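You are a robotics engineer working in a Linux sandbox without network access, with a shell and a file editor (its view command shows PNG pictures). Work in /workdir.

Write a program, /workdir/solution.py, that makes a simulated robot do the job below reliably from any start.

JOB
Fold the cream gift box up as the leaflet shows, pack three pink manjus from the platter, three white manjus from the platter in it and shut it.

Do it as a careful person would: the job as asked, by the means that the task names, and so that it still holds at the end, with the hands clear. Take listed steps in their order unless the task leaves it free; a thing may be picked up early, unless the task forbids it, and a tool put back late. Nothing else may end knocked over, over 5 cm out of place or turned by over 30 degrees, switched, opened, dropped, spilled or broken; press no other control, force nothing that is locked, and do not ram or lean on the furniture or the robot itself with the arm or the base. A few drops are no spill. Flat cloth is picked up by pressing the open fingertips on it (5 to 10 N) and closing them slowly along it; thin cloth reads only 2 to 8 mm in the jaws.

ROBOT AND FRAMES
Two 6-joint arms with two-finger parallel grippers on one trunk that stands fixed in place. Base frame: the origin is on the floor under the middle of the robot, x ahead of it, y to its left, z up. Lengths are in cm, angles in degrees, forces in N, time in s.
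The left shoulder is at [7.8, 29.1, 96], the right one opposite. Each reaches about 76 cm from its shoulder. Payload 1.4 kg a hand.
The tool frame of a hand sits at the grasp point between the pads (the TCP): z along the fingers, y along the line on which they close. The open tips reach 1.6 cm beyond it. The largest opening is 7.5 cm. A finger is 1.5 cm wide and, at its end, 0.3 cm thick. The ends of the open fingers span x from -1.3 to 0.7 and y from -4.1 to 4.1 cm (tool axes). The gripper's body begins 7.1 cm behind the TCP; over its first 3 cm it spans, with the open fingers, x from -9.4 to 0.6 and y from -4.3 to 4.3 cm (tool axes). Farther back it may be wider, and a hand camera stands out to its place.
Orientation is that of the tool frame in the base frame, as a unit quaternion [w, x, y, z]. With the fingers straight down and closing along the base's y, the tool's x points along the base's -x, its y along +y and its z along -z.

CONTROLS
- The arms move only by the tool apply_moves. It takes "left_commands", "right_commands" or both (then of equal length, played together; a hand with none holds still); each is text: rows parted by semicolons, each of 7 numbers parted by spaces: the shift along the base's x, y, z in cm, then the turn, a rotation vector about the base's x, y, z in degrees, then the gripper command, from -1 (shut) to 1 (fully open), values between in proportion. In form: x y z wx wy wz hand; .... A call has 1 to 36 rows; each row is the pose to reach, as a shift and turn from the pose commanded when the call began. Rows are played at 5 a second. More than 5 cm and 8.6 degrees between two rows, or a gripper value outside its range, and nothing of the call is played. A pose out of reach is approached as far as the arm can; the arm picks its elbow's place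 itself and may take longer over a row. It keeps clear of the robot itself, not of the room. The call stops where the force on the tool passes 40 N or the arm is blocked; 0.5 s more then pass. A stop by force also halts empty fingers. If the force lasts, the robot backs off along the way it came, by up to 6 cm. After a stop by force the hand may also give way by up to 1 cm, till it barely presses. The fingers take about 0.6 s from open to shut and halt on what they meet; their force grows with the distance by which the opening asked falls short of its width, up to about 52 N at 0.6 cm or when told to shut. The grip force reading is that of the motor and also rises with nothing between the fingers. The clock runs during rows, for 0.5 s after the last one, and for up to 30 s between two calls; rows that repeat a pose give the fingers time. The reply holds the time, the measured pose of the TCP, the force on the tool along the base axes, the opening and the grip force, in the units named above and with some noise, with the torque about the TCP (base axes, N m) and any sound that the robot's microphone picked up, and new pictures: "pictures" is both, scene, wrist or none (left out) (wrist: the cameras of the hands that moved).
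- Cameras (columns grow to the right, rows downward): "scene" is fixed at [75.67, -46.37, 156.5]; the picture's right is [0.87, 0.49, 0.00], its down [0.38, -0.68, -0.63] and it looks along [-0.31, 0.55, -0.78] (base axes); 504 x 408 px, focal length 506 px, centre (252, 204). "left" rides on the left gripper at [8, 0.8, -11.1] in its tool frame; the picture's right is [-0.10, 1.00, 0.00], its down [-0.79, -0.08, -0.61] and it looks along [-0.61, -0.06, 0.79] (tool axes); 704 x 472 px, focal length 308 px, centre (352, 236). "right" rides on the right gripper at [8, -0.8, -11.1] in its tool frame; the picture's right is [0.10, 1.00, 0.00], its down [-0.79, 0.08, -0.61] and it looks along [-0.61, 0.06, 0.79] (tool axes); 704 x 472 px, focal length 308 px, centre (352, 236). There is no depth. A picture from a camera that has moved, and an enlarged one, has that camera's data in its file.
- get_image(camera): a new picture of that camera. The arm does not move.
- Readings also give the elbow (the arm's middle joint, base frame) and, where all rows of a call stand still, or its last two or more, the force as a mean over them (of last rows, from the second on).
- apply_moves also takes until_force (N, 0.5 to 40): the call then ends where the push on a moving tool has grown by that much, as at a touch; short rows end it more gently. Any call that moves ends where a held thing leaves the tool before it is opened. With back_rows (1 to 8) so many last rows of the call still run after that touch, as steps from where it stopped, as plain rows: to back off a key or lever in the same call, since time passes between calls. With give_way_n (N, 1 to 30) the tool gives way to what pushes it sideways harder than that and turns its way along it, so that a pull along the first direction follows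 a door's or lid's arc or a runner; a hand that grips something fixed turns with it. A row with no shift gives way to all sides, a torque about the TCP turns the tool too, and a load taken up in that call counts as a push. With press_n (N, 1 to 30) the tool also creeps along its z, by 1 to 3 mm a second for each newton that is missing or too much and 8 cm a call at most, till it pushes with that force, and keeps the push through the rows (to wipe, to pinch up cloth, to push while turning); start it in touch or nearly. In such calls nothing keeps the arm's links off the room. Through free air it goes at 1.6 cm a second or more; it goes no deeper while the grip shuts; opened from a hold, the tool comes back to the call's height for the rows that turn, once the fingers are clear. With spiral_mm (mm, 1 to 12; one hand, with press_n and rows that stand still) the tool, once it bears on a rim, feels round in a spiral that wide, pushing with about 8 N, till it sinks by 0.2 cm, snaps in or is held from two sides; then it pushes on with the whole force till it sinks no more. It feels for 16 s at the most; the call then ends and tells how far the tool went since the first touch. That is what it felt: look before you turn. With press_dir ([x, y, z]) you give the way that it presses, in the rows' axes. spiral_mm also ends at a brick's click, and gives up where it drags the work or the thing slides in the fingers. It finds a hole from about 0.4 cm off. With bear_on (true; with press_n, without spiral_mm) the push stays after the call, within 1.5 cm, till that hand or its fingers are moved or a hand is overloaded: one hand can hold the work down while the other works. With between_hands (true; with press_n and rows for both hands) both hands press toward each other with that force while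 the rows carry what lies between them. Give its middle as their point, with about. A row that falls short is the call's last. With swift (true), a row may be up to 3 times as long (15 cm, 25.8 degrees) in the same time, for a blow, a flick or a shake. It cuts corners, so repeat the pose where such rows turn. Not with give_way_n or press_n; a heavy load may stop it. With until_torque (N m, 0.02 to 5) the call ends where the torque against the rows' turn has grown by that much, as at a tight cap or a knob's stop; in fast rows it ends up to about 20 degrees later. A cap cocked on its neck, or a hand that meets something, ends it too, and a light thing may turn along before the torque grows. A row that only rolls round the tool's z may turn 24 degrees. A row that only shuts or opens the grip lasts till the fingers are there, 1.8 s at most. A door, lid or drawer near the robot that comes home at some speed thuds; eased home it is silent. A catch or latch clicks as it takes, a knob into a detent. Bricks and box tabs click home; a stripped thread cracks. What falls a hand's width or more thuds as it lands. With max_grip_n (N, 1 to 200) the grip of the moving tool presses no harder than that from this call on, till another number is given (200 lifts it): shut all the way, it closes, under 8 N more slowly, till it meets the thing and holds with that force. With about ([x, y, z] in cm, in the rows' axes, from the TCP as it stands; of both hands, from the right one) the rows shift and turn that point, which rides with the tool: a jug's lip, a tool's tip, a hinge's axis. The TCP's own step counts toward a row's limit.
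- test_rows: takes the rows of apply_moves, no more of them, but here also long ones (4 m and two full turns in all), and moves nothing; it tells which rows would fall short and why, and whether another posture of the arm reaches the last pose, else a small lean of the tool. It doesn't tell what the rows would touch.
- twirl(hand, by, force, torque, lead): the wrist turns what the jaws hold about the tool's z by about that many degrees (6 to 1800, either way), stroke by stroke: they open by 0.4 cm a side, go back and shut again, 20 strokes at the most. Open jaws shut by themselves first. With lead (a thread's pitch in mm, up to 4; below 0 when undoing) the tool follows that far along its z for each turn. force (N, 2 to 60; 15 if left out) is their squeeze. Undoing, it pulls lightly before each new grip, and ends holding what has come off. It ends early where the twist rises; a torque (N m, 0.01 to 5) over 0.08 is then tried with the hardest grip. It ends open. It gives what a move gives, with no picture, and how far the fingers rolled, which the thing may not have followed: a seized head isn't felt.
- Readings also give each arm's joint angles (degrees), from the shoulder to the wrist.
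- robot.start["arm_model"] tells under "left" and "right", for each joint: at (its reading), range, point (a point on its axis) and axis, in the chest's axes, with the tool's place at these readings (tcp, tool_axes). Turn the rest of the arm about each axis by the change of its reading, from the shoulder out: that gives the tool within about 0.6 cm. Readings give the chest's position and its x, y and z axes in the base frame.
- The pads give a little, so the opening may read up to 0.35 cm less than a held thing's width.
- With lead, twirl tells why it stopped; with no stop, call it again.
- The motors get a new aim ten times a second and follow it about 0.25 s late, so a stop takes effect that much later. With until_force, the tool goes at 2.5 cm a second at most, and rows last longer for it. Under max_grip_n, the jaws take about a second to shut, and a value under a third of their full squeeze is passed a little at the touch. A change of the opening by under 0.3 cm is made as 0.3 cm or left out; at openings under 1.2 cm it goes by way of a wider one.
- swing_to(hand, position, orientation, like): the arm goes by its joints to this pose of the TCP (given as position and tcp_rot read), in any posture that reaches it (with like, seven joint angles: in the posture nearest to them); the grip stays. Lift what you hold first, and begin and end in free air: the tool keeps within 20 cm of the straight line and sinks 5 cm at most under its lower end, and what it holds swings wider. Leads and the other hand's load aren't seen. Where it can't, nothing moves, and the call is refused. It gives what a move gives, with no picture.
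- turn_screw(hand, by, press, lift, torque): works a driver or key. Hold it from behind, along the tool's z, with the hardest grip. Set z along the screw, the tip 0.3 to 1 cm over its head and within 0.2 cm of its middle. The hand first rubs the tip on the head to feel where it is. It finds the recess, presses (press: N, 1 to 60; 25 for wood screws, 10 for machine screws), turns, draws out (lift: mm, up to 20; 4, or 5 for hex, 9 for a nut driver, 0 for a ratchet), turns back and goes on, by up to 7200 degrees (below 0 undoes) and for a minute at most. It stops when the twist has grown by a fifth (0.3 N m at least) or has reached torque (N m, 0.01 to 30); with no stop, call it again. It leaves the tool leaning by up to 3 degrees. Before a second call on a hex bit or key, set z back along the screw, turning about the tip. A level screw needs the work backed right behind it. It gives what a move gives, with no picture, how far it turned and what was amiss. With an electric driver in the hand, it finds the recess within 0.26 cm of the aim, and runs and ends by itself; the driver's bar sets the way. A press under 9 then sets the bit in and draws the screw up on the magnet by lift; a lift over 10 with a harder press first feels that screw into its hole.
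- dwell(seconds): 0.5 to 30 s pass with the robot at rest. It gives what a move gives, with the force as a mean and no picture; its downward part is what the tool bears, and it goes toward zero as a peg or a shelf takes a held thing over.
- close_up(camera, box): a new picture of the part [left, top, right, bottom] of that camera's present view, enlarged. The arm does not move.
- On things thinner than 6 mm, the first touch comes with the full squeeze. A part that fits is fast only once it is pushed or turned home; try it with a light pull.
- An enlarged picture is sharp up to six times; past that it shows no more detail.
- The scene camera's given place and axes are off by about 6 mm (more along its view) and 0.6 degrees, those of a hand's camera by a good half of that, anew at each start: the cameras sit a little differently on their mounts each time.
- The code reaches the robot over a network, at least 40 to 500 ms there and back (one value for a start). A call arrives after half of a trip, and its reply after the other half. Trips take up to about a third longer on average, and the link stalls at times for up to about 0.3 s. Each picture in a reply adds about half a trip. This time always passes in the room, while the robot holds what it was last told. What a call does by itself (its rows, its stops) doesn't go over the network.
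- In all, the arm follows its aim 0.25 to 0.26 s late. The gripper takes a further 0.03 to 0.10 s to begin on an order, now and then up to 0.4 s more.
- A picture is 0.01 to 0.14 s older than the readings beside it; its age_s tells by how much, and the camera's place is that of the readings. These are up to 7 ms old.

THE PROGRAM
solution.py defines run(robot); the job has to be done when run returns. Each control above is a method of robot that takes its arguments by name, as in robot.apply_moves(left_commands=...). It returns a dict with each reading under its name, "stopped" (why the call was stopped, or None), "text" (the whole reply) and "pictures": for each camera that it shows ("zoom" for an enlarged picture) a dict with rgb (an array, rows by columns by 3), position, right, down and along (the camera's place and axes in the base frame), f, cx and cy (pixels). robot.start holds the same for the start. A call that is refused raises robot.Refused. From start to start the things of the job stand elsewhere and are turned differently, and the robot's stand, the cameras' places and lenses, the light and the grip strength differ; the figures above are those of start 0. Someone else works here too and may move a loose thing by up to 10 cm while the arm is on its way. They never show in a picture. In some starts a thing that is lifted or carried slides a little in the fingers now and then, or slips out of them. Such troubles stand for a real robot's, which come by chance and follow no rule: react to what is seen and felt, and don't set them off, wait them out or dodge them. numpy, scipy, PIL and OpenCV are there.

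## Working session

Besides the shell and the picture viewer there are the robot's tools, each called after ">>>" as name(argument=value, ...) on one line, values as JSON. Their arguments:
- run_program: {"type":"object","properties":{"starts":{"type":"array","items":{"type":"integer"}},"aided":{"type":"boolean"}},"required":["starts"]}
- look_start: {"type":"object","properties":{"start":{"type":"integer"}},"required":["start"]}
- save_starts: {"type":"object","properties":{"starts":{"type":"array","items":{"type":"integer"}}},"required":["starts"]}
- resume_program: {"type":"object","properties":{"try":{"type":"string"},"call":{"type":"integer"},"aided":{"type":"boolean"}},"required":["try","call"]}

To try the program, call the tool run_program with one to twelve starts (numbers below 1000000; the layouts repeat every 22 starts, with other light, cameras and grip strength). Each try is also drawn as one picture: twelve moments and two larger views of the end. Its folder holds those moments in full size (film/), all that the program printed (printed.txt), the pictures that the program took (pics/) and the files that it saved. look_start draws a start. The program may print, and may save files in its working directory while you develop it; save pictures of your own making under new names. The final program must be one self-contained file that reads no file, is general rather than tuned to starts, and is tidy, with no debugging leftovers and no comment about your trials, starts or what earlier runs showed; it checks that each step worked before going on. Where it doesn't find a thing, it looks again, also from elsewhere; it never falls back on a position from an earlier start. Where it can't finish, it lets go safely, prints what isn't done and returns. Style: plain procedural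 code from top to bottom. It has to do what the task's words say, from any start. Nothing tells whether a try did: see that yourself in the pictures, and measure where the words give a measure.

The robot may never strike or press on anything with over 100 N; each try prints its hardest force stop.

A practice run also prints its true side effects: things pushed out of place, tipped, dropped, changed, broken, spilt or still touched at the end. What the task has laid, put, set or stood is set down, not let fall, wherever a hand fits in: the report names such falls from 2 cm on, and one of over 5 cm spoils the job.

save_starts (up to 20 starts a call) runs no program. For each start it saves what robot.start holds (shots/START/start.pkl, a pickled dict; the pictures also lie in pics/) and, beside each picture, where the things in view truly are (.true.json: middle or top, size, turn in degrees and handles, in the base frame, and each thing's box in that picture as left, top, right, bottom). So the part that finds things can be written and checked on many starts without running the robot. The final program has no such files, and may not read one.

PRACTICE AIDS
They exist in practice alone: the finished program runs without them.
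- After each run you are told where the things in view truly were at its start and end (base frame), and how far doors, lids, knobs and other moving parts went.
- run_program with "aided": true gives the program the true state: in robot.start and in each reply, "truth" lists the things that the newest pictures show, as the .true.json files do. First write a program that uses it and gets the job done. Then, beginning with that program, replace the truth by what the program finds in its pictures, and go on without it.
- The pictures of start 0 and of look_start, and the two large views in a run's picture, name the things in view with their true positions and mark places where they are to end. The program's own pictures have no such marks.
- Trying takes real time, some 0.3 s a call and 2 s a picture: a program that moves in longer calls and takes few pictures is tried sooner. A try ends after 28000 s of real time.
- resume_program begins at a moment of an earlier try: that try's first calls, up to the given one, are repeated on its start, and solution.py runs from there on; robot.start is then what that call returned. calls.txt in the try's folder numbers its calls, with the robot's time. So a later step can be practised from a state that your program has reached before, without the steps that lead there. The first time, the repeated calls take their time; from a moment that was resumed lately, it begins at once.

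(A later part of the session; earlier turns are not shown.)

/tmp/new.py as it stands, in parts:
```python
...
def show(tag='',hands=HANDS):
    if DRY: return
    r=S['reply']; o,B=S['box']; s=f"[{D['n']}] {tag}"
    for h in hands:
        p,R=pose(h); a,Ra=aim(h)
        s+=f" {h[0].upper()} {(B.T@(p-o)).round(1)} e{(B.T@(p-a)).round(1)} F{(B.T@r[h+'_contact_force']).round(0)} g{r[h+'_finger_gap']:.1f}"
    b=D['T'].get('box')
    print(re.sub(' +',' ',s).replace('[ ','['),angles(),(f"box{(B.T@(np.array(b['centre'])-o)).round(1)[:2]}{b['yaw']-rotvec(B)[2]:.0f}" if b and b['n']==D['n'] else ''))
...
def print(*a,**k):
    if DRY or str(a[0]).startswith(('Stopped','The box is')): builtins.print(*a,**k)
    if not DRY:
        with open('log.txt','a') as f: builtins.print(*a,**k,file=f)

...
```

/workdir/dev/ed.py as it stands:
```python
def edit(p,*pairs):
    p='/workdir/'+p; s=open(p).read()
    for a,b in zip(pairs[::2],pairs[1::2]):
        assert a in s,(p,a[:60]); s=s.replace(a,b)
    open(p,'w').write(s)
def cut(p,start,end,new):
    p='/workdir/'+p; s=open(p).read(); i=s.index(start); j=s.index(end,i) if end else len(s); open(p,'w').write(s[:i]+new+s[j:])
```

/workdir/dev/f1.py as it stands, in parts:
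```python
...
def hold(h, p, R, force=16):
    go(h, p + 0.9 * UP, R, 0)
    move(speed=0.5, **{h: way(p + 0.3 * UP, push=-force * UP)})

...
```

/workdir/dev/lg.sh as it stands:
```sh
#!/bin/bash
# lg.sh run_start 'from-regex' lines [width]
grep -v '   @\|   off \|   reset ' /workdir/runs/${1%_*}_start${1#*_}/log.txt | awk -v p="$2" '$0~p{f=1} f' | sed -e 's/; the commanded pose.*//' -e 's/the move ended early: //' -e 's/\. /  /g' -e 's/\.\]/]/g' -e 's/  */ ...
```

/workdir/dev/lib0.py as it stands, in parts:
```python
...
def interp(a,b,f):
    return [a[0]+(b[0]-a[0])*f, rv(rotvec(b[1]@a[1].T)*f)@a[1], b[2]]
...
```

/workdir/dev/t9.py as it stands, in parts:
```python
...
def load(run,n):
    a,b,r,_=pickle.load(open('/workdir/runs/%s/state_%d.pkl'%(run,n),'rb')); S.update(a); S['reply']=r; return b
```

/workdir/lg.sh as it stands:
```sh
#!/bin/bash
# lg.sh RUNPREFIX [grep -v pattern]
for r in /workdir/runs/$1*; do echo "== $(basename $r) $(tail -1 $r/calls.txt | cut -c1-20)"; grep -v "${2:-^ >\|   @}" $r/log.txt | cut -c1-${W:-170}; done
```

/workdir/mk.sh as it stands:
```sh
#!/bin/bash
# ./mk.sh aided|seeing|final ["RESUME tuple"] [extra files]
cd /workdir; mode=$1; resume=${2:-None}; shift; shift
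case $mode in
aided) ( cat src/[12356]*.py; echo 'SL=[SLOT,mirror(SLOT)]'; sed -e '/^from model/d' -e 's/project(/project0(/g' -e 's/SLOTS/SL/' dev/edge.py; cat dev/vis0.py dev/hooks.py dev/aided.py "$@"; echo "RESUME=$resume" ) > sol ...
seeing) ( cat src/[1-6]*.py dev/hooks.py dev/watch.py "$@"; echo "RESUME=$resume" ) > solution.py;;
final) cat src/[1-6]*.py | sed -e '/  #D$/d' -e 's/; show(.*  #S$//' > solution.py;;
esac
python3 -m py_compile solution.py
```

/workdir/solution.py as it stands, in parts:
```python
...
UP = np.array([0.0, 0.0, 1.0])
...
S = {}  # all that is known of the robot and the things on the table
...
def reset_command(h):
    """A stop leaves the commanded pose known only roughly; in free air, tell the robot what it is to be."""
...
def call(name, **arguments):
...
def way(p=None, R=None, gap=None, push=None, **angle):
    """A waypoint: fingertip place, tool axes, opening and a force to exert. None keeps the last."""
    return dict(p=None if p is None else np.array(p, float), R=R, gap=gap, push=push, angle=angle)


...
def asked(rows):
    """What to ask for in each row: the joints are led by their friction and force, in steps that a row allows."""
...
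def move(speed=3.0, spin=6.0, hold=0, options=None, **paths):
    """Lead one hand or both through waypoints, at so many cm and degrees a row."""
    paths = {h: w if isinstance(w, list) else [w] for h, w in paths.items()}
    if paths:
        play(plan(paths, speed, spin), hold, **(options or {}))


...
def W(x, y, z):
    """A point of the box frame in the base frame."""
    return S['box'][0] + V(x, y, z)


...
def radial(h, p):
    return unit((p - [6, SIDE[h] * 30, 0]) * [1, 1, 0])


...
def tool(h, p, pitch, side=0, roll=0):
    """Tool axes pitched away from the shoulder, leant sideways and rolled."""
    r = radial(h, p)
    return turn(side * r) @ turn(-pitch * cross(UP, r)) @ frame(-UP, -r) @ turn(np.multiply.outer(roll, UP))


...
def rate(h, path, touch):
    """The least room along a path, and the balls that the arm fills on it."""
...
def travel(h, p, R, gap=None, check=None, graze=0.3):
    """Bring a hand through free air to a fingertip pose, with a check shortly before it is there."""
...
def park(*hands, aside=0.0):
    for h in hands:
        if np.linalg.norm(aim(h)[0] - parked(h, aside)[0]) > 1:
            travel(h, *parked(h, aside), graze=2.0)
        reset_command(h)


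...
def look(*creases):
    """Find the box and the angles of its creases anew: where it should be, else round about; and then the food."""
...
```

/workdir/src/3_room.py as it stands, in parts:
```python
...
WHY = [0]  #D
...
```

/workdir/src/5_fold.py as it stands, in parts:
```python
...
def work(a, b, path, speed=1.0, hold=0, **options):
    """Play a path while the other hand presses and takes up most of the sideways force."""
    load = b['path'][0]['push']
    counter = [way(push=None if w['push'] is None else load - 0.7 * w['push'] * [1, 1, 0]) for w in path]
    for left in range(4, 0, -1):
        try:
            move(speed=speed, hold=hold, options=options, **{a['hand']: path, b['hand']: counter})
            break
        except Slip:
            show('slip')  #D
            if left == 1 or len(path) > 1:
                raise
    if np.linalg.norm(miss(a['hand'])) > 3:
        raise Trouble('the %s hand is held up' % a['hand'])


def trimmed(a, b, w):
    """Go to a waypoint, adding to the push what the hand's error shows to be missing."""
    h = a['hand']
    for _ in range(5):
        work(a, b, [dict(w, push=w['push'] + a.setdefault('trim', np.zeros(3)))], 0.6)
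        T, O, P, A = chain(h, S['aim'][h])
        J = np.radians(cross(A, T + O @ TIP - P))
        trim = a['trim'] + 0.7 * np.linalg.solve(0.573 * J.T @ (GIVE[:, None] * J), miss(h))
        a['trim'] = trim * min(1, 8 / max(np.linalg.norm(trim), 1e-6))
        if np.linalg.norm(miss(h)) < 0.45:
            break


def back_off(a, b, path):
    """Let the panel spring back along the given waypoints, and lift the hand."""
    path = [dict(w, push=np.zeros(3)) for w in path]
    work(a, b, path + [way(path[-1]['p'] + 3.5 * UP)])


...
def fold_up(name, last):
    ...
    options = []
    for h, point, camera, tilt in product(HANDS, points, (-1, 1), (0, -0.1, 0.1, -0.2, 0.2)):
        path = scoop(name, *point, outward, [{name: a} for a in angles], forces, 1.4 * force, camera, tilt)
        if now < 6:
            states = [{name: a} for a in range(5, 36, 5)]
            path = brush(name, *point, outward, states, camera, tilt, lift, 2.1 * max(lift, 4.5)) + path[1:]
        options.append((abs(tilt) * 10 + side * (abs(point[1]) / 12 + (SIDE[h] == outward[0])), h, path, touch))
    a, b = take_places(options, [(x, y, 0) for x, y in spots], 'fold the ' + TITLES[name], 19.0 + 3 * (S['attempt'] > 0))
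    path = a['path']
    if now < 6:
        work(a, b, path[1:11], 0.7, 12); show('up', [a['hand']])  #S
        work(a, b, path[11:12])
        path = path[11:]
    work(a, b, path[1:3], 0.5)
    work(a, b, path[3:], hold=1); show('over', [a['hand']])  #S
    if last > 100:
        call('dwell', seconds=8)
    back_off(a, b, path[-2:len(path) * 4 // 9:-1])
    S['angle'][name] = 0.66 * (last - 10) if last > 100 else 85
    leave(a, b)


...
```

```bash
cd /workdir; cat dev/x_block.py; grep -v '   @\| off \| reset ' runs/103_start31/log.txt | grep '^T' | cut -c1-150;  grep '^T' runs/105_start31/log.txt | tail -8 | cut -c1-150; grep -h -A1 'blocked' runs/103_start31/log.txt | head -8 | cut -c1-260
```

```text
def xblock():
    S['bear_on']=False
    def tr(f):
        try: f(); return 'ok'
        except Trouble as e:
            m=re.search(r'row (\d+) \((\w)',str(e)); return 'S'+(m.group(1)+m.group(2) if m else str(e)[:40])+'o'*('outside' in str(e))
    def test(tag,h,x,y,pitch,side,roll,gap=0.0,force=19):
        p=W(x,y,0.3); R=tool(h,p,pitch,side,roll); load=force*(max(0,pitch-15)/150*radial(h,p)-UP)
        path=[way(p-2.5*R[:,2],R,gap,np.zeros(3)),way(p,R,gap,load)]
        room=rate(h,path,('table',))[0]
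        if room<0: print('T',tag,(x,y,pitch,side,roll),'no room',round(room,1),WHY[0][1]); return
        out=[]
        for i in range(2):
            try:
                travel(h,path[0]['p'],R,gap); S['unsure'].add(h); reset_command(h)
                move(speed=0.7,**{h:[way(p+0.4*UP,R),way(p,push=3*unit(load))]})
            except Trouble as e: out.append('x'+str(e)[:30]); break
            res=tr(lambda:move(hold=2,**{h:way(push=load)}))
            if res=='ok': res+='(F%.0f z%.1f r%.1f)'%(S['reply'][h+'_contact_force'][2],(pose(h)[0]-p)[2],(pose(h)[0]-p)@radial(h,p))
            out.append(res)
            for _ in range(3):
                if tr(lambda:move(**{h:[way(p,R,push=np.zeros(3)),way(path[0]['p'])]}))=='ok': break
        print('T',tag,(x,y,pitch,side,roll,gap),'d%.0f'%from_shoulder(h,p),'room %.1f'%room,' '.join(out))
    r='right'
    for roll in (-90,-45,45,90): test('lid',r,0,17.5,25,0,roll)
    test('lid open',r,0,17.5,25,0,-90,3.0)
    test('lid near',r,6,16,10,0,-90); test('lid near',r,6,16,10,0,90)
    test('lid far',r,6,24,35,0,0)
    test('base',r,0,0,25,0,-90); test('base',r,0,0,25,0,90); test('base',r,0,0,0,0,0)
    test('table',r,19,8,25,0,0); test('table',r,19,8,0,0,0); test('table',r,18,22,35,0,0)
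    park(r)
    test('left lid','left',0,17.5,10,0,0); test('left lid','left',6,24,30,0,0)
T 19 | S8ro | S8ro | S8ro
T 25>19 | S16ro | S14ro | S14ro
T 19 hold5 | S13ro | S13ro | S13ro
T 19 out4 | S9ro | S9ro | ok(F21 z-0.9 r-0.7)/ok/S3ro
T 19 in3 | S10ro | S8ro | S8ro
T 27 | S12ro | S12ro | S12ro
T 11 | S4ro | ok(F13 z-0.6 r-0.5)/ok/S3ro | ok(F12 z-0.6 r-0.5)/ok/ok
T 19 swift | S8ro | S10ro | S8ro
T press | ok(F14 z-0.6 r2.9)/ok F15 up:stopped in row 3 (right hand): z0.1 | ok(F15 z-0.6 r2.8)/ok F16 up:stopped in row 3 (right hand): z0.1
The box is folded, packed and shut.
T base (0, 0, 25, 0, 90) no room -2.4 robot
T base (0, 0, 0, 0, 0, 0.0) d46 room 0.7 ok(F20 z-0.7 r-0.5) ok(F20 z-0.8 r-0.5)
T table (19, 8, 25, 0, 0, 0.0) d51 room 5.0 ok(F18 z-1.1 r-1.0) ok(F19 z-1.1 r-1.2)
T table (19, 8, 0, 0, 0) no room -99.0 table
T table (18, 22, 35, 0, 0) no room -99.0 table
T left lid (0, 17.5, 10, 0, 0, 0.0) d32 room 6.3 ok(F23 z-0.2 r-0.3) ok(F22 z-0.2 r-0.2)
T left lid (6, 24, 30, 0, 0, 0.0) d41 room 5.7 ok(F25 z-0.1 r-0.5) ok(F25 z-0.2 r-0.6)
The box is folded, packed and shut.
   # 384 stopped in row 4 (right hand): the arm was blocked; the commanded pose is now the measured one
   joints [69.1, 71.3, 0.0, 45.9, 20.5, 91.6, 1.0] [-0.1, -1.0, -0.3] [69. 71. 44. 22. 91.  1.]
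--
   # 388 stopped in row 8 (right hand): the arm was blocked (hand on something outside); the commanded pose is now the measured one
   joints [69.1, 72.3, 0.0, 47.1, 17.8, 91.3, 0.9] [12.4, 52.5, 0.0, 70.1, 63.5, 93.2, 59.4] [-2.8, -5.6, 2.8] [-0.5, 0.5, -0.2] [69. 83. 50. 32. 92.  1.] [12. 52. 71. 63. 93. 60.]
--
   # 392 stopped in row 8 (right hand): the arm was blocked (hand on something outside); the commanded pose is now the measured one
   joints [69.0, 72.8, 0.0, 45.9, 18.6, 91.4, 1.2] [12.4, 52.5, 0.0, 70.1, 64.0, 92.8, 59.3] [-2.6, -4.5, 1.1] [-0.6, -0.5, -0.8] [69. 83. 50. 32. 92.  1.] [12. 52. 70. 64. 93. 59.]
```

```bash
cd /workdir; python3 - <<'EOF'
import pickle,glob,numpy as np
np.set_printoptions(precision=2,suppress=True,linewidth=200)
for k in (9,5,13,7,2,3):
    f=f'shots/{k}/start.pkl'
    try: d=pickle.load(open(f,'rb'))
    except Exception as e: print(k,e); continue
    print(k,[x for x in d if x not in('pictures','arm_model','text')][:3],d['right_joint angles'],d['chest position'],np.array(d['arm_model']['right']['range']).ravel())
EOF
grep -l 'blocked' runs/0[89]*/log.txt runs/0[89]*/printed.txt runs/10*/printed.txt 2>/dev/null | tr '\n' ' '
```

```text
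9 ['stopped', 'clock', 'left_position'] [-30.0, 4.9, 0.0, 97.0, 78.0, 90.5, -30.4] [-0.01, -0.01, 96.01] [-148.  173.  -88.  118.    0.    0.    2.  175.  -88.   88.    2.  178. -118.  118.]
5 ['stopped', 'clock', 'left_position'] [27.0, 8.2, 0.0, 92.9, 78.1, 89.5, 26.8] [-0.0, -0.0, 96.01] [-148.  173.  -88.  118.    0.    0.    2.  175.  -88.   88.    2.  178. -118.  118.]
13 ['stopped', 'clock', 'left_position'] [29.1, 12.2, 0.0, 88.4, 79.1, 89.5, 29.0] [-0.01, -0.01, 95.97] [-148.  173.  -88.  118.    0.    0.    2.  175.  -88.   88.    2.  178. -118.  118.]
7 ['stopped', 'clock', 'left_position'] [-26.4, 5.3, 0.0, 97.3, 77.5, 90.6, -26.3] [-0.02, -0.0, 96.0] [-148.  173.  -88.  118.    0.    0.    2.  175.  -88.   88.    2.  178. -118.  118.]
2 ['stopped', 'clock', 'left_position'] [28.1, 10.4, 0.0, 90.7, 78.8, 89.6, 27.9] [0.01, 0.01, 95.99] [-148.  173.  -88.  118.    0.    0.    2.  175.  -88.   88.    2.  178. -118.  118.]
3 ['stopped', 'clock', 'left_position'] [-30.1, 4.8, 0.0, 97.5, 77.4, 90.6, -29.9] [0.02, -0.01, 96.01] [-148.  173.  -88.  118.    0.    0.    2.  175.  -88.   88.    2.  178. -118.  118.]
runs/080_start16/log.txt runs/080_start18/log.txt runs/080_start2/log.txt runs/080_start20/log.txt runs/080_start3/log.txt runs/080_start4/log.txt runs/080_start7/log.txt runs/080_start9/log.txt runs/081_start7/log.txt runs/082_start25/log.txt runs/082_start27/log.txt runs/082_start29/log.txt runs/082_start30/log.txt runs/082_start31/log.txt runs/082_start32/log.txt runs/082_start33/log.txt runs/082_start34/log.txt runs/082_start35/log.txt runs/082_start43/log.txt runs/083_start31/log.txt runs/084_start31/log.txt runs/085_start31/log.txt runs/086_start31/log.txt runs/091_start22/log.txt runs/091_start23/log.txt runs/091_start24/log.txt runs/091_start26/log.txt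 runs/091_start31/log.txt runs/091_start36/log.txt runs/091_start37/log.txt runs/091_start38/log.txt runs/091_start41/log.txt runs/091_start42/log.txt runs/091_start43/log.txt runs/092_start22/log.txt runs/093_start22/log.txt runs/094_start22/log.txt runs/096_start22/log.txt runs/097_start44/log.txt runs/097_start47/log.txt runs/097_start48/log.txt runs/097_start49/log.txt runs/097_start50/log.txt runs/097_start51/log.txt runs/097_start52/log.txt runs/097_start54/log.txt runs/097_start55/log.txt runs/097_start56/log.txt runs/097_start57/log.txt runs/097_start62/log.txt runs/099_start106/log.txt runs/099_start108/log.txt runs/099_start22/log.txt runs/099_start26/log.txt runs/099_start31/log.txt runs/099_start39/log.txt runs/098_start101/printed.txt runs/108_start115/printed.txt runs/108_start119/printed.txt 
```

```bash
cd /workdir; cat > /tmp/e.py <<'EOF'
from ed import *
edit('src/5_fold.py',
'''    """Play a path while the other hand presses and takes up most of the sideways force."""
    load = b['path'][0]['push']
    counter = [way(push=None if w['push'] is None else load - 0.7 * w['push'] * [1, 1, 0]) for w in path]
''','''    """Play a path while the other hand presses, with each waypoint's share of its load, and takes up most of the sideways force."""
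    load = b['path'][0]['push']
    counter = [way(push=None if w['push'] is None else w.get('share', 1) * load - 0.7 * w['push'] * [1, 1, 0]) for w in path]
''',
'''def trimmed(a, b, w):
''','''def eased(path, share):
    return [dict(w, share=share) for w in path]


def trimmed(a, b, w):
''',
'''    path = a['path']
    if now < 6:
        work(a, b, path[1:11], 0.7, 12); show('up', [a['hand']])  #S
        work(a, b, path[11:12])
        path = path[11:]
    work(a, b, path[1:3], 0.5)
    work(a, b, path[3:], hold=1); show('over', [a['hand']])  #S
    if last > 100:
        call('dwell', seconds=8)
    back_off(a, b, path[-2:len(path) * 4 // 9:-1])
''','''    # On the lid the holding arm is stretched far, and the robot takes it for blocked if a move ends under the full load.
    path, (light, pause) = a['path'], (1.0, 15) if side else (0.25, 9)
    if now < 6:
        work(a, b, eased(path[1:2], light), 0.7)
        rise = eased(path[2:3], (1 + light) / 2) + path[3:11]
        work(a, b, rise + rise[-1:] * pause + eased(path[11:12], light), 0.7); show('up')  #S
        path = path[11:]
    work(a, b, eased(path[1:2], light), 0.5)
    work(a, b, [dict(w, share=np.interp(w['angle'][name], [0.4 * last, last], [1, light])) for w in path[2:]], hold=1); show('over')  #S
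    if last > 100:
        call('dwell', seconds=8)
    back_off(a, b, eased(path[-2:len(path) * 4 // 9:-1], light))
''')
EOF
cd dev; PYTHONPATH=. python3 /tmp/e.py; cd ..
cat > dev/x_rows.py <<'EOF'
_play=play
def play(rows,hold=0,**o):
    if S['holder'] and len(rows)==2:
        n=len(list(asked({h:r+r[-1:]*hold for h,r in rows.items()})))
        if n>24: print('   rows',n,'end load %.1f'%-rows[S['holder']][-1][2][2])
    _play(rows,hold,**o)
def xthr():
    def tr(f):
        try: f(); return 'ok'
        except Trouble as e:
            m=re.search(r'row (\d+) \((\w)',str(e)); return 'S'+(m.group(1) if m else str(e)[:40])
    h='right'; p=W(-2,17.5,0.3); R=tool(h,p,30,0,-90); u=15/150*radial(h,p)-UP
    if rate(h,[way(p-2.5*R[:,2],R,0.0,np.zeros(3)),way(p,R,0.0,19*u)],('table',))[0]<0: print('no room',WHY[0]); return
    travel(h,p-2.5*R[:,2],R,0.0)
    for tag,seq in (('5',[5]),('8',[8]),('11',[11]),('14',[14]),('22-5',[22]*8+[5]),('22-8',[22]*8+[8])):
        out=[]
        for i in range(4):
            S['unsure'].add(h); reset_command(h)
            r=tr(lambda:move(speed=0.7,**{h:[way(p+0.4*UP,R),way(p,push=3*u)]}))
            if r=='ok': r=tr(lambda:move(**{h:[way(push=f*u) for f in seq]}))
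            if r=='ok': r+='/'+tr(lambda:move(**{h:[way(),way()]}))
            for _ in range(3):
                z=tr(lambda:move(speed=1.0,**{h:[way(p,R,push=np.zeros(3)),way(p-2.5*R[:,2])]})); r+='/'+z
                if z=='ok': break
            out.append(r)
        print('T',tag,*out)
    park(h); look()
EOF
./mk.sh seeing "[('099_start31',272,[('x',xthr),('lid',fold_lid)])]" dev/x_rows.py; ls runs/099_start31/state_27*
```

```text
runs/099_start31/state_272.pkl
```

>>> resume_program(try="099_start31", call=272, aided=true)

```text
start 31: the program ran to its end; ended at 1270 s after 210 calls; force stops 0; side effects: none; picture: runs/109_start31/film.png
truly, at the start (base frame, cm): cream gift box middle [37.3, 16.7, 72.1], turned -44.0 degrees; pink manju middle [48.6, -6.6, 74.2], turned -45.0 degrees; cream gift box inside top [37.4, 16.8, 72.3], turned -44.0 degrees; pink manju middle [59.6, 4.5, 74.2], turned -45.0 degrees; pink manju middle [54.1, -1.1, 74.2], turned -45.0 degrees; white manju middle [59.8, -6.7, 74.2], turned -45.0 degrees; white manju middle [65.3, -1.2, 74.2], turned -45.0 degrees; white manju middle [54.2, -12.2, 74.2], turned -45.0 degrees; cream gift box left front ear middle [21.0, 18.1, 72.1], turned to -0.0 degrees (shut 90.0, open 0.0); cream gift box front wall middle [30.2, 9.3, 72.1], turned to -0.0 degrees (shut 90.0, open 0.0); cream gift box left side middle [28.1, 25.5, 72.1], turned to 0.0 degrees (shut 90.0, open 0.0); cream gift box wall top middle [28.2, 7.2, 72.1], turned to -0.0 degrees (shut 90.0, open 0.0); cream gift box inner wall middle [26.2, 5.2, 72.1], turned to -0.0 degrees (shut 90.0, open 0.0); cream gift box left back ear middle [35.2, 32.8, 72.1], turned to 0.0 degrees (shut 90.0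, open 0.0); cream gift box back wall middle [44.4, 24.1, 72.1], turned to -0.0 degrees (shut 90.0, open 0.0); cream gift box right front ear middle [39.3, 0.5, 72.1], turned to -0.0 degrees (shut 90.0, open 0.0)
truly, at the end (base frame, cm): cream gift box middle [37.0, 8.7, 72.1], turned -45.0 degrees; pink manju middle [48.6, -6.6, 74.2], turned -45.0 degrees; cream gift box inside top [37.2, 8.8, 72.3], turned -45.0 degrees; pink manju middle [59.6, 4.5, 74.2], turned -45.0 degrees; pink manju middle [54.1, -1.1, 74.2], turned -45.0 degrees; white manju middle [59.8, -6.7, 74.2], turned -45.0 degrees; white manju middle [65.3, -1.2, 74.2], turned -45.0 degrees; white manju middle [54.2, -12.2, 74.2], turned -45.0 degrees; cream gift box left lid wing middle [43.1, 28.4, 79.2], turned to 93.8 degrees (shut 90.0, open 0.0); cream gift box left back ear middle [37.0, 19.0, 74.7], turned to 89.9 degrees (shut 90.0, open 0.0); cream gift box lid flap middle [54.7, 26.5, 82.5], turned to 68.0 degrees (shut 90.0, open 0.0); cream gift box left side middle [29.9, 15.8, 74.7], turned to 90.5 degrees (shut 90.0, open 0.0); cream gift box lid middle [50.3, 22.0, 77.3], turned to -0.1 degrees (shut 90.0, open 0.0); cream gift box back wall middle [44.1, 15.8, 73.2], turned to 25.1 degrees (shut 90.0, open 0.0); gift box leaflet middle [69.1, 47.2, 85.3], turned -46.0 degrees; cream gift box left front ear middle [26.8, 8.6, 74.7], turned to 89.6 degrees (shut 90.0, open 0.0)
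truly, parts that move: cream gift box left front ear turns from 90 (shut) to 0 (open) degrees: -0 at the start, -12.5 to 149.7 on the way, 89.6 at the end; cream gift box front wall turns from 90 (shut) to 0 (open) degrees: -0 at the start, -0 to 90.6 on the way, 89.4 at the end; cream gift box left side turns from 90 (shut) to 0 (open) degrees: 0 at the start, 0 to 140.6 on the way, 90.5 at the end; cream gift box wall top turns from 90 (shut) to 0 (open) degrees: -0 at the start, -0 to 91 on the way, 88.6 at the end; cream gift box inner wall turns from 90 (shut) to 0 (open) degrees: -0 at the start, -0 to 125 on the way, 90.6 at the end; cream gift box left back ear turns from 90 (shut) to 0 (open) degrees: 0 at the start, -12.5 to 153.4 on the way, 89.9 at the end; cream gift box back wall turns from 90 (shut) to 0 (open) degrees: -0 at the start, -1 to 58.7 on the way, 25.1 at the end; cream gift box right front ear turns from 90 (shut) to 0 (open) degrees: -0 at the start, -18 to 148.1 on the way, 89.6 at the end
The box is folded, packed and shut.
```

```bash
cd /workdir; dev/lg.sh 109_31 '.' 90 210 | grep -v '^ joints' | sed 's/the arm was blocked (hand on something outside)/BLK/'
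```

```text
T 5 ok/ok/ok ok/ok/ok ok/ok/ok ok/ok/ok
T 8 ok/ok/ok ok/ok/ok ok/ok/ok ok/ok/ok
 # 332 stopped in row 5 (right hand): BLK
T 11 ok/ok/ok ok/ok/ok ok/ok/ok S5/ok
 # 347 stopped in row 2 (right hand): BLK
T 14 ok/ok/ok ok/ok/ok ok/S2/ok ok/ok/ok
T 22-5 ok/ok/ok ok/ok/ok ok/ok/ok ok/ok/ok
 # 386 stopped in row 25 (right hand): BLK
T 22-8 ok/ok/ok ok/ok/ok S25/ok ok/ok/ok
 = [395] look u9.1 v28.2 -46 q0.83 e[-0 -0.2] 1
 > move the box l c0.0 base2.9 p[10 3 7] z[0 0] 
[401] moved L [10.7 0.7 3.2] e[0.1 -0.2 -0.2] F[-2 1 -0] g0.2 fw=89 wt=89 iw=90 rfe=90 rs=90 rbe=91 box[ 1.4 -1.8]1
 = [405] look u9.5 v26.0 -45 q0.81 e[-0 -0.3] 0
 > fold the tuck flap l c0.0 lf6.9 p[3 29 3] z[0 -0.1] r c0.7 lbe1.2 p[-0 17 0] z[-0.1 0.4] ap1.2
 rows 36 end load 4.8
[414] up L [2.8 28.6 2.5] e[-0.2 -0.3 -0.1] F[-0 0 0] g6.5 R [-0.2 16.9 -0.2] e[-0.2 -0.6 -0.5] F[-2 3 6] g0.0 lbe=91 lf=9 box[0.9 0.4]0
 rows 26 end load 4.8
[416] over L [3 23.8 3.1] e[0 -0.5 0.2] F[2 4 2] g3.8 R [-0.1 17 -0.1] e[-0.1 -0.5 -0.4] F[-2 -2 8] g0.0 lf=115 box[0.9 0.4]0
 = [424] look u9.5 v26.1 -45 q0.81 e[ 0 -0.3] 0 lf70
 > fold the right wing l c0.0 lf3.2 p[12 19 3] z[-0.1 0 ] r c1.4 robot0.1 p[-7 18 0] z[-0.2 0.5] ap0.3
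 rows 35 end load 4.8
[433] up L [11.1 19.1 2.6] e[-0.4 0.1 -0.1] F[-1 -1 1] g6.5 R [-7.2 17 -0.1] e[-0.2 -0.5 -0.4] F[2 -5 6] g0.0 ls=89 lf=68 rlw=10 box[0.9 0.4]0
[435] over L [4.6 19.1 1.2] e[-1 0.1 -0.5] F[2 -0 3] g3.8 R [-7 17 -0.1] e[-0 -0.5 -0.4] F[-2 1 6] g0.0 rlw=163 box[0.9 0.4]0
 = [443] look u9.5 v26.3 -45 q0.79 e[-0 -0.3] 0 rlw100/97
 > fold the left wing l c0.0 lf3.2 p[-12 19 3] z[0.1 -0 ] r c1.5 rlw0.7 p[5 20 0] z[-0.5 0.3] ap0.4
 rows 36 end load 4.8
[451] up L [-11.2 19 2.6] e[0.4 0 -0 ] F[-0 1 -1] g6.5 R [4.7 19.1 0 ] e[0.2 -0.4 -0.3] F[0 -4 6] g0.0 llw=14 rlw=97 box[0.8 0.4]0
[453] over L [-5 19.2 1.4] e[0.6 0.2 -0.3] F[-2 -0 4] g3.8 R [4.5 19.1 0 ] e[-0 -0.4 -0.3] F[3 -5 5] g0.0 llw=157 box[0.8 0.4]0
 = [461] look u9.5 v26.4 -45 q0.81 e[-0 -0.2] 0 llw95
 > move the box l c0.0 base2.9 p[10 3 7] z[0 0] 
[467] moved L [20.6 8.4 3.2] e[-0.1 -0.2 -0.2] F[-3 -1 -1] g0.2 box[11.1 5.9]0
 = [470] look u19.8 v31.8 -45 q0.84 e[ 0 -0.1] 0
 > crease the back wall l c0.0 robot1.3 p[-10 -2 7] z[0 0.4] 
 = [481] look u19.2 v31.9 -45 q0.81 e[-0 -0.1] 0 bw26
The box is folded, packed and shut.
```

```bash
cd /workdir; cat > /tmp/e.py <<'EOF'
from ed import *
edit('src/5_fold.py',
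"    # On the lid the holding arm is stretched far, and the robot takes it for blocked if a move ends under the full load.\n",
"    # A far-stretched arm that ends a move under full load can count as blocked, so on the lid each move ends with a light hold.\n")
EOF
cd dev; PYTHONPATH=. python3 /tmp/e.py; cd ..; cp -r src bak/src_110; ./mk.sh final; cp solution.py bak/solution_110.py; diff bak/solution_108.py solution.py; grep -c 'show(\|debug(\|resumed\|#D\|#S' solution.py
```

```text
1405c1405
<     """Play a path while the other hand presses and takes up most of the sideways force."""
---
>     """Play a path while the other hand presses, with each waypoint's share of its load, and takes up most of the sideways force."""
1407c1407
<     counter = [way(push=None if w['push'] is None else load - 0.7 * w['push'] * [1, 1, 0]) for w in path]
---
>     counter = [way(push=None if w['push'] is None else w.get('share', 1) * load - 0.7 * w['push'] * [1, 1, 0]) for w in path]
1418a1419,1422
> def eased(path, share):
>     return [dict(w, share=share) for w in path]
> 
> 
1604c1608,1609
<     path = a['path']
---
>     # A far-stretched arm that ends a move under full load can count as blocked, so on the lid each move ends with a light hold.
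>     path, (light, pause) = a['path'], (1.0, 15) if side else (0.25, 9)
1606,1607c1611,1613
<         work(a, b, path[1:11], 0.7, 12)
<         work(a, b, path[11:12])
---
>         work(a, b, eased(path[1:2], light), 0.7)
>         rise = eased(path[2:3], (1 + light) / 2) + path[3:11]
>         work(a, b, rise + rise[-1:] * pause + eased(path[11:12], light), 0.7)
1609,1610c1615,1616
<     work(a, b, path[1:3], 0.5)
<     work(a, b, path[3:], hold=1)
---
>     work(a, b, eased(path[1:2], light), 0.5)
>     work(a, b, [dict(w, share=np.interp(w['angle'][name], [0.4 * last, last], [1, light])) for w in path[2:]], hold=1)
1613c1619
<     back_off(a, b, path[-2:len(path) * 4 // 9:-1])
---
>     back_off(a, b, eased(path[-2:len(path) * 4 // 9:-1], light))
0
```

>>> run_program(starts=[124,125,126,127,128,129,130,131,132,137,138,141])

```text
start 124: the program ran to its end; ended at 1367 s after 522 calls; force stops 0; side effects: none; picture: runs/110_start124/film.png
truly, at the start (base frame, cm): cream gift box middle [40.8, 12.5, 72.1], turned -45.0 degrees; pink manju middle [52.1, -10.1, 74.2], turned -45.0 degrees; cream gift box inside top [40.9, 12.7, 72.3], turned -45.0 degrees; pink manju middle [63.1, 0.9, 74.2], turned -45.0 degrees; pink manju middle [57.6, -4.6, 74.2], turned -45.0 degrees; white manju middle [57.8, -15.8, 74.2], turned -45.0 degrees; white manju middle [63.3, -10.2, 74.2], turned -45.0 degrees; white manju middle [68.8, -4.7, 74.2], turned -45.0 degrees; cream gift box left front ear middle [24.6, 14.3, 72.1], turned to -0.0 degrees (shut 90.0, open 0.0); cream gift box front wall middle [33.6, 5.3, 72.1], turned to -0.0 degrees (shut 90.0, open 0.0); cream gift box left side middle [31.8, 21.5, 72.1], turned to 0.0 degrees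 (shut 90.0, open 0.0); cream gift box wall top middle [31.5, 3.3, 72.1], turned to -0.0 degrees (shut 90.0, open 0.0); cream gift box inner wall middle [29.5, 1.3, 72.1], turned to -0.0 degrees (shut 90.0, open 0.0); cream gift box right front ear middle [42.6, -3.7, 72.1], turned to -0.0 degrees (shut 90.0, open 0.0); cream gift box left back ear middle [39.0, 28.7, 72.1], turned to 0.0 degrees (shut 90.0, open 0.0); cream gift box back wall middle [48.0, 19.8, 72.1], turned to -0.0 degrees (shut 90.0, open 0.0)
truly, at the end (base frame, cm): pink manju middle [39.0, 2.8, 73.7], turned -111.0 degrees; pink manju middle [39.4, 11.9, 73.7], turned -22.0 degrees; white manju middle [43.9, 7.5, 73.7], turned -60.0 degrees; white manju middle [35.4, 16.2, 73.7], turned 8.0 degrees; white manju middle [30.8, 11.3, 73.7], turned -6.0 degrees; cream gift box left side middle [30.0, 16.6, 74.7], turned to 90.8 degrees (shut 90.0, open 0.0); cream gift box back wall middle [42.7, 14.8, 74.7], turned to 87.7 degrees (shut 90.0, open 0.0); cream gift box lid middle [37.7, 9.9, 76.9], turned to 94.7 degrees (shut 90.0, open 0.0); gift box leaflet middle [71.6, 43.2, 85.3], turned -47.0 degrees
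truly, parts that move: cream gift box left front ear turns from 90 (shut) to 0 (open) degrees: -0 at the start, -5.1 to 149.8 on the way, 89.6 at the end; cream gift box front wall turns from 90 (shut) to 0 (open) degrees: -0 at the start, -0 to 90.6 on the way, 89.4 at the end; cream gift box left side turns from 90 (shut) to 0 (open) degrees: 0 at the start, 0 to 137 on the way, 90.8 at the end; cream gift box wall top turns from 90 (shut) to 0 (open) degrees: -0 at the start, -0 to 85.8 on the way, 85.5 at the end; cream gift box inner wall turns from 90 (shut) to 0 (open) degrees: -0 at the start, -0 to 125.8 on the way, 93.6 at the end; cream gift box right front ear turns from 90 (shut) to 0 (open) degrees: -0 at the start, -12.2 to 150.1 on the way, 89.6 at the end; cream gift box left back ear turns from 90 (shut) to 0 (open) degrees: 0 at the start, -5 to 153.6 on the way, 89.5 at the end; cream gift box back wall turns from 90 (shut) to 0 (open) degrees: -0 at the start, -1.1 to 90.5 on the way, 87.7 at the end
Trying to fold the right wing: the left hand is held up
The box is folded, packed and shut.

start 125: the program ran to its end; ended at 1320 s after 492 calls; force stops 0; side effects: none; picture: runs/110_start125/film.png
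truly, at the start (base frame, cm): cream gift box middle [40.0, 15.5, 72.1], turned -39.0 degrees; pink manju middle [52.1, -10.1, 74.2], turned -45.0 degrees; cream gift box inside top [40.1, 15.6, 72.3], turned -39.0 degrees; pink manju middle [57.6, -4.6, 74.2], turned -45.0 degrees; pink manju middle [63.1, 0.9, 74.2], turned -45.0 degrees; white manju middle [63.3, -10.2, 74.2], turned -45.0 degrees; white manju middle [57.8, -15.8, 74.2], turned -45.0 degrees; white manju middle [68.8, -4.7, 74.2], turned -45.0 degrees; cream gift box left front ear middle [23.6, 15.6, 72.1], turned to -0.0 degrees (shut 90.0, open 0.0); cream gift box left side middle [30.1, 23.6, 72.1], turned to 0.0 degrees (shut 90.0, open 0.0); cream gift box front wall middle [33.5, 7.6, 72.1], turned to -0.0 degrees (shut 90.0, open 0.0); cream gift box wall top middle [31.6, 5.3, 72.1], turned to -0.0 degrees (shut 90.0, open 0.0); cream gift box inner wall middle [29.8, 3.2, 72.1], turned to -0.0 degrees (shut 90.0, open 0.0); cream gift box left back ear middle [36.6, 31.4, 72.1], turned to 0.0 degrees (shut 90.0, open 0.0); cream gift box right front ear middle [43.3, -0.5, 72.1], turned to -0.0 degrees (shut 90.0, open 0.0); cream gift box back wall middle [46.4, 23.4, 72.1], turned to -0.0 degrees (shut 90.0, open 0.0)
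truly, at the end (base frame, cm): cream gift box middle [35.2, 9.2, 72.1], turned -45.0 degrees; pink manju middle [33.2, 7.3, 73.7], turned -16.0 degrees; cream gift box inside top [35.3, 9.3, 72.3], turned -45.0 degrees; pink manju middle [28.9, 11.3, 73.7], turned -12.0 degrees; pink manju middle [37.8, 11.9, 73.7], turned -22.0 degrees; white manju middle [33.1, 15.7, 73.7], turned 29.0 degrees; white manju middle [42.1, 7.1, 73.7], turned -78.0 degrees; white manju middle [37.6, 3.1, 73.7], turned -36.0 degrees; cream gift box left side middle [28.0, 16.3, 74.7], turned to 90.6 degrees (shut 90.0, open 0.0); cream gift box back wall middle [40.7, 14.7, 74.7], turned to 87.7 degrees (shut 90.0, open 0.0); cream gift box lid middle [35.7, 9.7, 77.1], turned to 93.6 degrees (shut 90.0, open 0.0); cream gift box left front ear middle [24.9, 9.1, 74.7], turned to 89.6 degrees (shut 90.0, open 0.0)
truly, parts that move: cream gift box left front ear turns from 90 (shut) to 0 (open) degrees: -0 at the start, -13.9 to 149.9 on the way, 89.6 at the end; cream gift box left side turns from 90 (shut) to 0 (open) degrees: 0 at the start, 0 to 141.3 on the way, 90.6 at the end; cream gift box front wall turns from 90 (shut) to 0 (open) degrees: -0 at the start, -0 to 90.6 on the way, 89.4 at the end; cream gift box wall top turns from 90 (shut) to 0 (open) degrees: -0 at the start, -0 to 85.8 on the way, 85.5 at the end; cream gift box inner wall turns from 90 (shut) to 0 (open) degrees: -0 at the start, -0 to 124.6 on the way, 93.6 at the end; cream gift box left back ear turns from 90 (shut) to 0 (open) degrees: 0 at the start, -13.9 to 153.5 on the way, 90 at the end; cream gift box right front ear turns from 90 (shut) to 0 (open) degrees: -0 at the start, -14.9 to 148.8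 on the way, 89.6 at the end; cream gift box back wall turns from 90 (shut) to 0 (open) degrees: -0 at the start, -1.1 to 90.5 on the way, 87.7 at the end
The box is folded, packed and shut.

start 126: the program ran to its end; ended at 1361 s after 525 calls; force stops 0; side effects: none; picture: runs/110_start126/film.png
truly, at the start (base frame, cm): cream gift box middle [43.3, 13.4, 72.1], turned -60.0 degrees; pink manju middle [61.2, -8.1, 74.2], turned -45.0 degrees; cream gift box inside top [43.4, 13.5, 72.3], turned -60.0 degrees; pink manju middle [66.7, -2.6, 74.2], turned -45.0 degrees; pink manju middle [55.7, -13.6, 74.2], turned -45.0 degrees; white manju middle [66.8, -13.8, 74.2], turned -45.0 degrees; white manju middle [61.3, -19.3, 74.2], turned -45.0 degrees; white manju middle [72.3, -8.3, 74.2], turned -45.0 degrees; cream gift box front wall middle [34.4, 8.3, 72.1], turned to -0.0 degrees (shut 90.0, open 0.0); cream gift box wall top middle [31.9, 6.8, 72.1], turned to -0.0 degrees (shut 90.0, open 0.0); cream gift box inner wall middle [29.5, 5.4, 72.1], turned to -0.0 degrees (shut 90.0, open 0.0); cream gift box left front ear middle [28.0, 19.3, 72.1], turned to -0.0 degrees (shut 90.0, open 0.0); cream gift box left side middle [36.9, 24.4, 72.1], turned to 0.0 degrees (shut 90.0, open 0.0); cream gift box right front ear middle [40.8, -2.7, 72.1], turned to -0.0 degrees (shut 90.0, open 0.0); cream gift box right side middle [49.6, 2.4, 72.1], turned to 0.0 degrees (shut 90.0, open 0.0); cream gift box back wall middle [52.1, 18.5, 72.1], turned to -0.0 degrees (shut 90.0, open 0.0)
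truly, at the end (base frame, cm): cream gift box middle [36.3, 9.6, 72.1], turned -44.0 degrees; cream gift box inside top [36.4, 9.7, 72.3], turned -44.0 degrees; pink manju middle [29.9, 12.0, 73.7], turned -1.0 degrees; pink manju middle [38.8, 12.5, 73.7], turned -12.0 degrees; white manju middle [43.1, 7.7, 73.7], turned -68.0 degrees; white manju middle [38.3, 3.5, 73.7], turned -12.0 degrees; cream gift box left back ear middle [36.2, 20.0, 74.7], turned to 89.5 degrees (shut 90.0, open 0.0); cream gift box left lid wing middle [29.7, 16.6, 75.3], turned to 92.0 degrees (shut 90.0, open 0.0); cream gift box left side middle [29.0, 16.7, 74.7], turned to 89.8 degrees (shut 90.0, open 0.0); cream gift box back wall middle [41.7, 15.2, 74.7], turned to 87.5 degrees (shut 90.0, open 0.0); cream gift box lid middle [36.8, 10.1, 77.3], turned to 92.2 degrees (shut 90.0, open 0.0)
truly, parts that move: cream gift box front wall turns from 90 (shut) to 0 (open) degrees: -0 at the start, -0.1 to 90.7 on the way, 89.4 at the end; cream gift box wall top turns from 90 (shut) to 0 (open) degrees: -0 at the start, -0 to 85.2 on the way, 84.6 at the end; cream gift box inner wall turns from 90 (shut) to 0 (open) degrees: -0 at the start, -0 to 128.5 on the way, 94.5 at the end; cream gift box left front ear turns from 90 (shut) to 0 (open) degrees: -0 at the start, -12 to 149.2 on the way, 89.6 at the end; cream gift box left side turns from 90 (shut) to 0 (open) degrees: 0 at the start, 0 to 140.4 on the way, 89.8 at the end; cream gift box right front ear turns from 90 (shut) to 0 (open) degrees: -0 at the start, -19.8 to 147 on the way, 89.6 at the end; cream gift box right side turns from 90 (shut) to 0 (open) degrees: 0 at the start, 0 to 143.4 on the way, 89.5 at the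 end; cream gift box back wall turns from 90 (shut) to 0 (open) degrees: -0 at the start, -1 to 90.5 on the way, 87.5 at the end
Trying to fold the right wing: the left hand is held up
The box is folded, packed and shut.

start 127: the program ran to its end; ended at 1328 s after 498 calls; force stops 0; side effects: none; picture: runs/110_start127/film.png
truly, at the start (base frame, cm): cream gift box middle [41.7, 12.8, 72.1], turned -48.0 degrees; pink manju middle [63.1, 0.9, 74.2], turned -45.0 degrees; cream gift box inside top [41.8, 12.9, 72.3], turned -48.0 degrees; pink manju middle [57.6, -4.6, 74.2], turned -45.0 degrees; pink manju middle [52.1, -10.1, 74.2], turned -45.0 degrees; white manju middle [57.8, -15.8, 74.2], turned -45.0 degrees; white manju middle [68.8, -4.7, 74.2], turned -45.0 degrees; white manju middle [63.3, -10.2, 74.2], turned -45.0 degrees; cream gift box left front ear middle [25.6, 15.4, 72.1], turned to -0.0 degrees (shut 90.0, open 0.0); cream gift box inner wall middle [29.8, 2.1, 72.1], turned to -0.0 degrees (shut 90.0, open 0.0); cream gift box wall top middle [31.9, 4.0, 72.1], turned to -0.0 degrees (shut 90.0, open 0.0); cream gift box front wall middle [34.1, 5.9, 72.1], turned to -0.0 degrees (shut 90.0, open 0.0); cream gift box left side middle [33.2, 22.2, 72.1], turned to 0.0 degrees (shut 90.0, open 0.0); cream gift box right front ear middle [42.5, -3.5, 72.1], turned to -0.0 degrees (shut 90.0, open 0.0); cream gift box right side middle [50.2, 3.3, 72.1], turned to 0.0 degrees (shut 90.0, open 0.0); cream gift box left back ear middle [40.8, 29.0, 72.1], turned to 0.0 degrees (shut 90.0, open 0.0)
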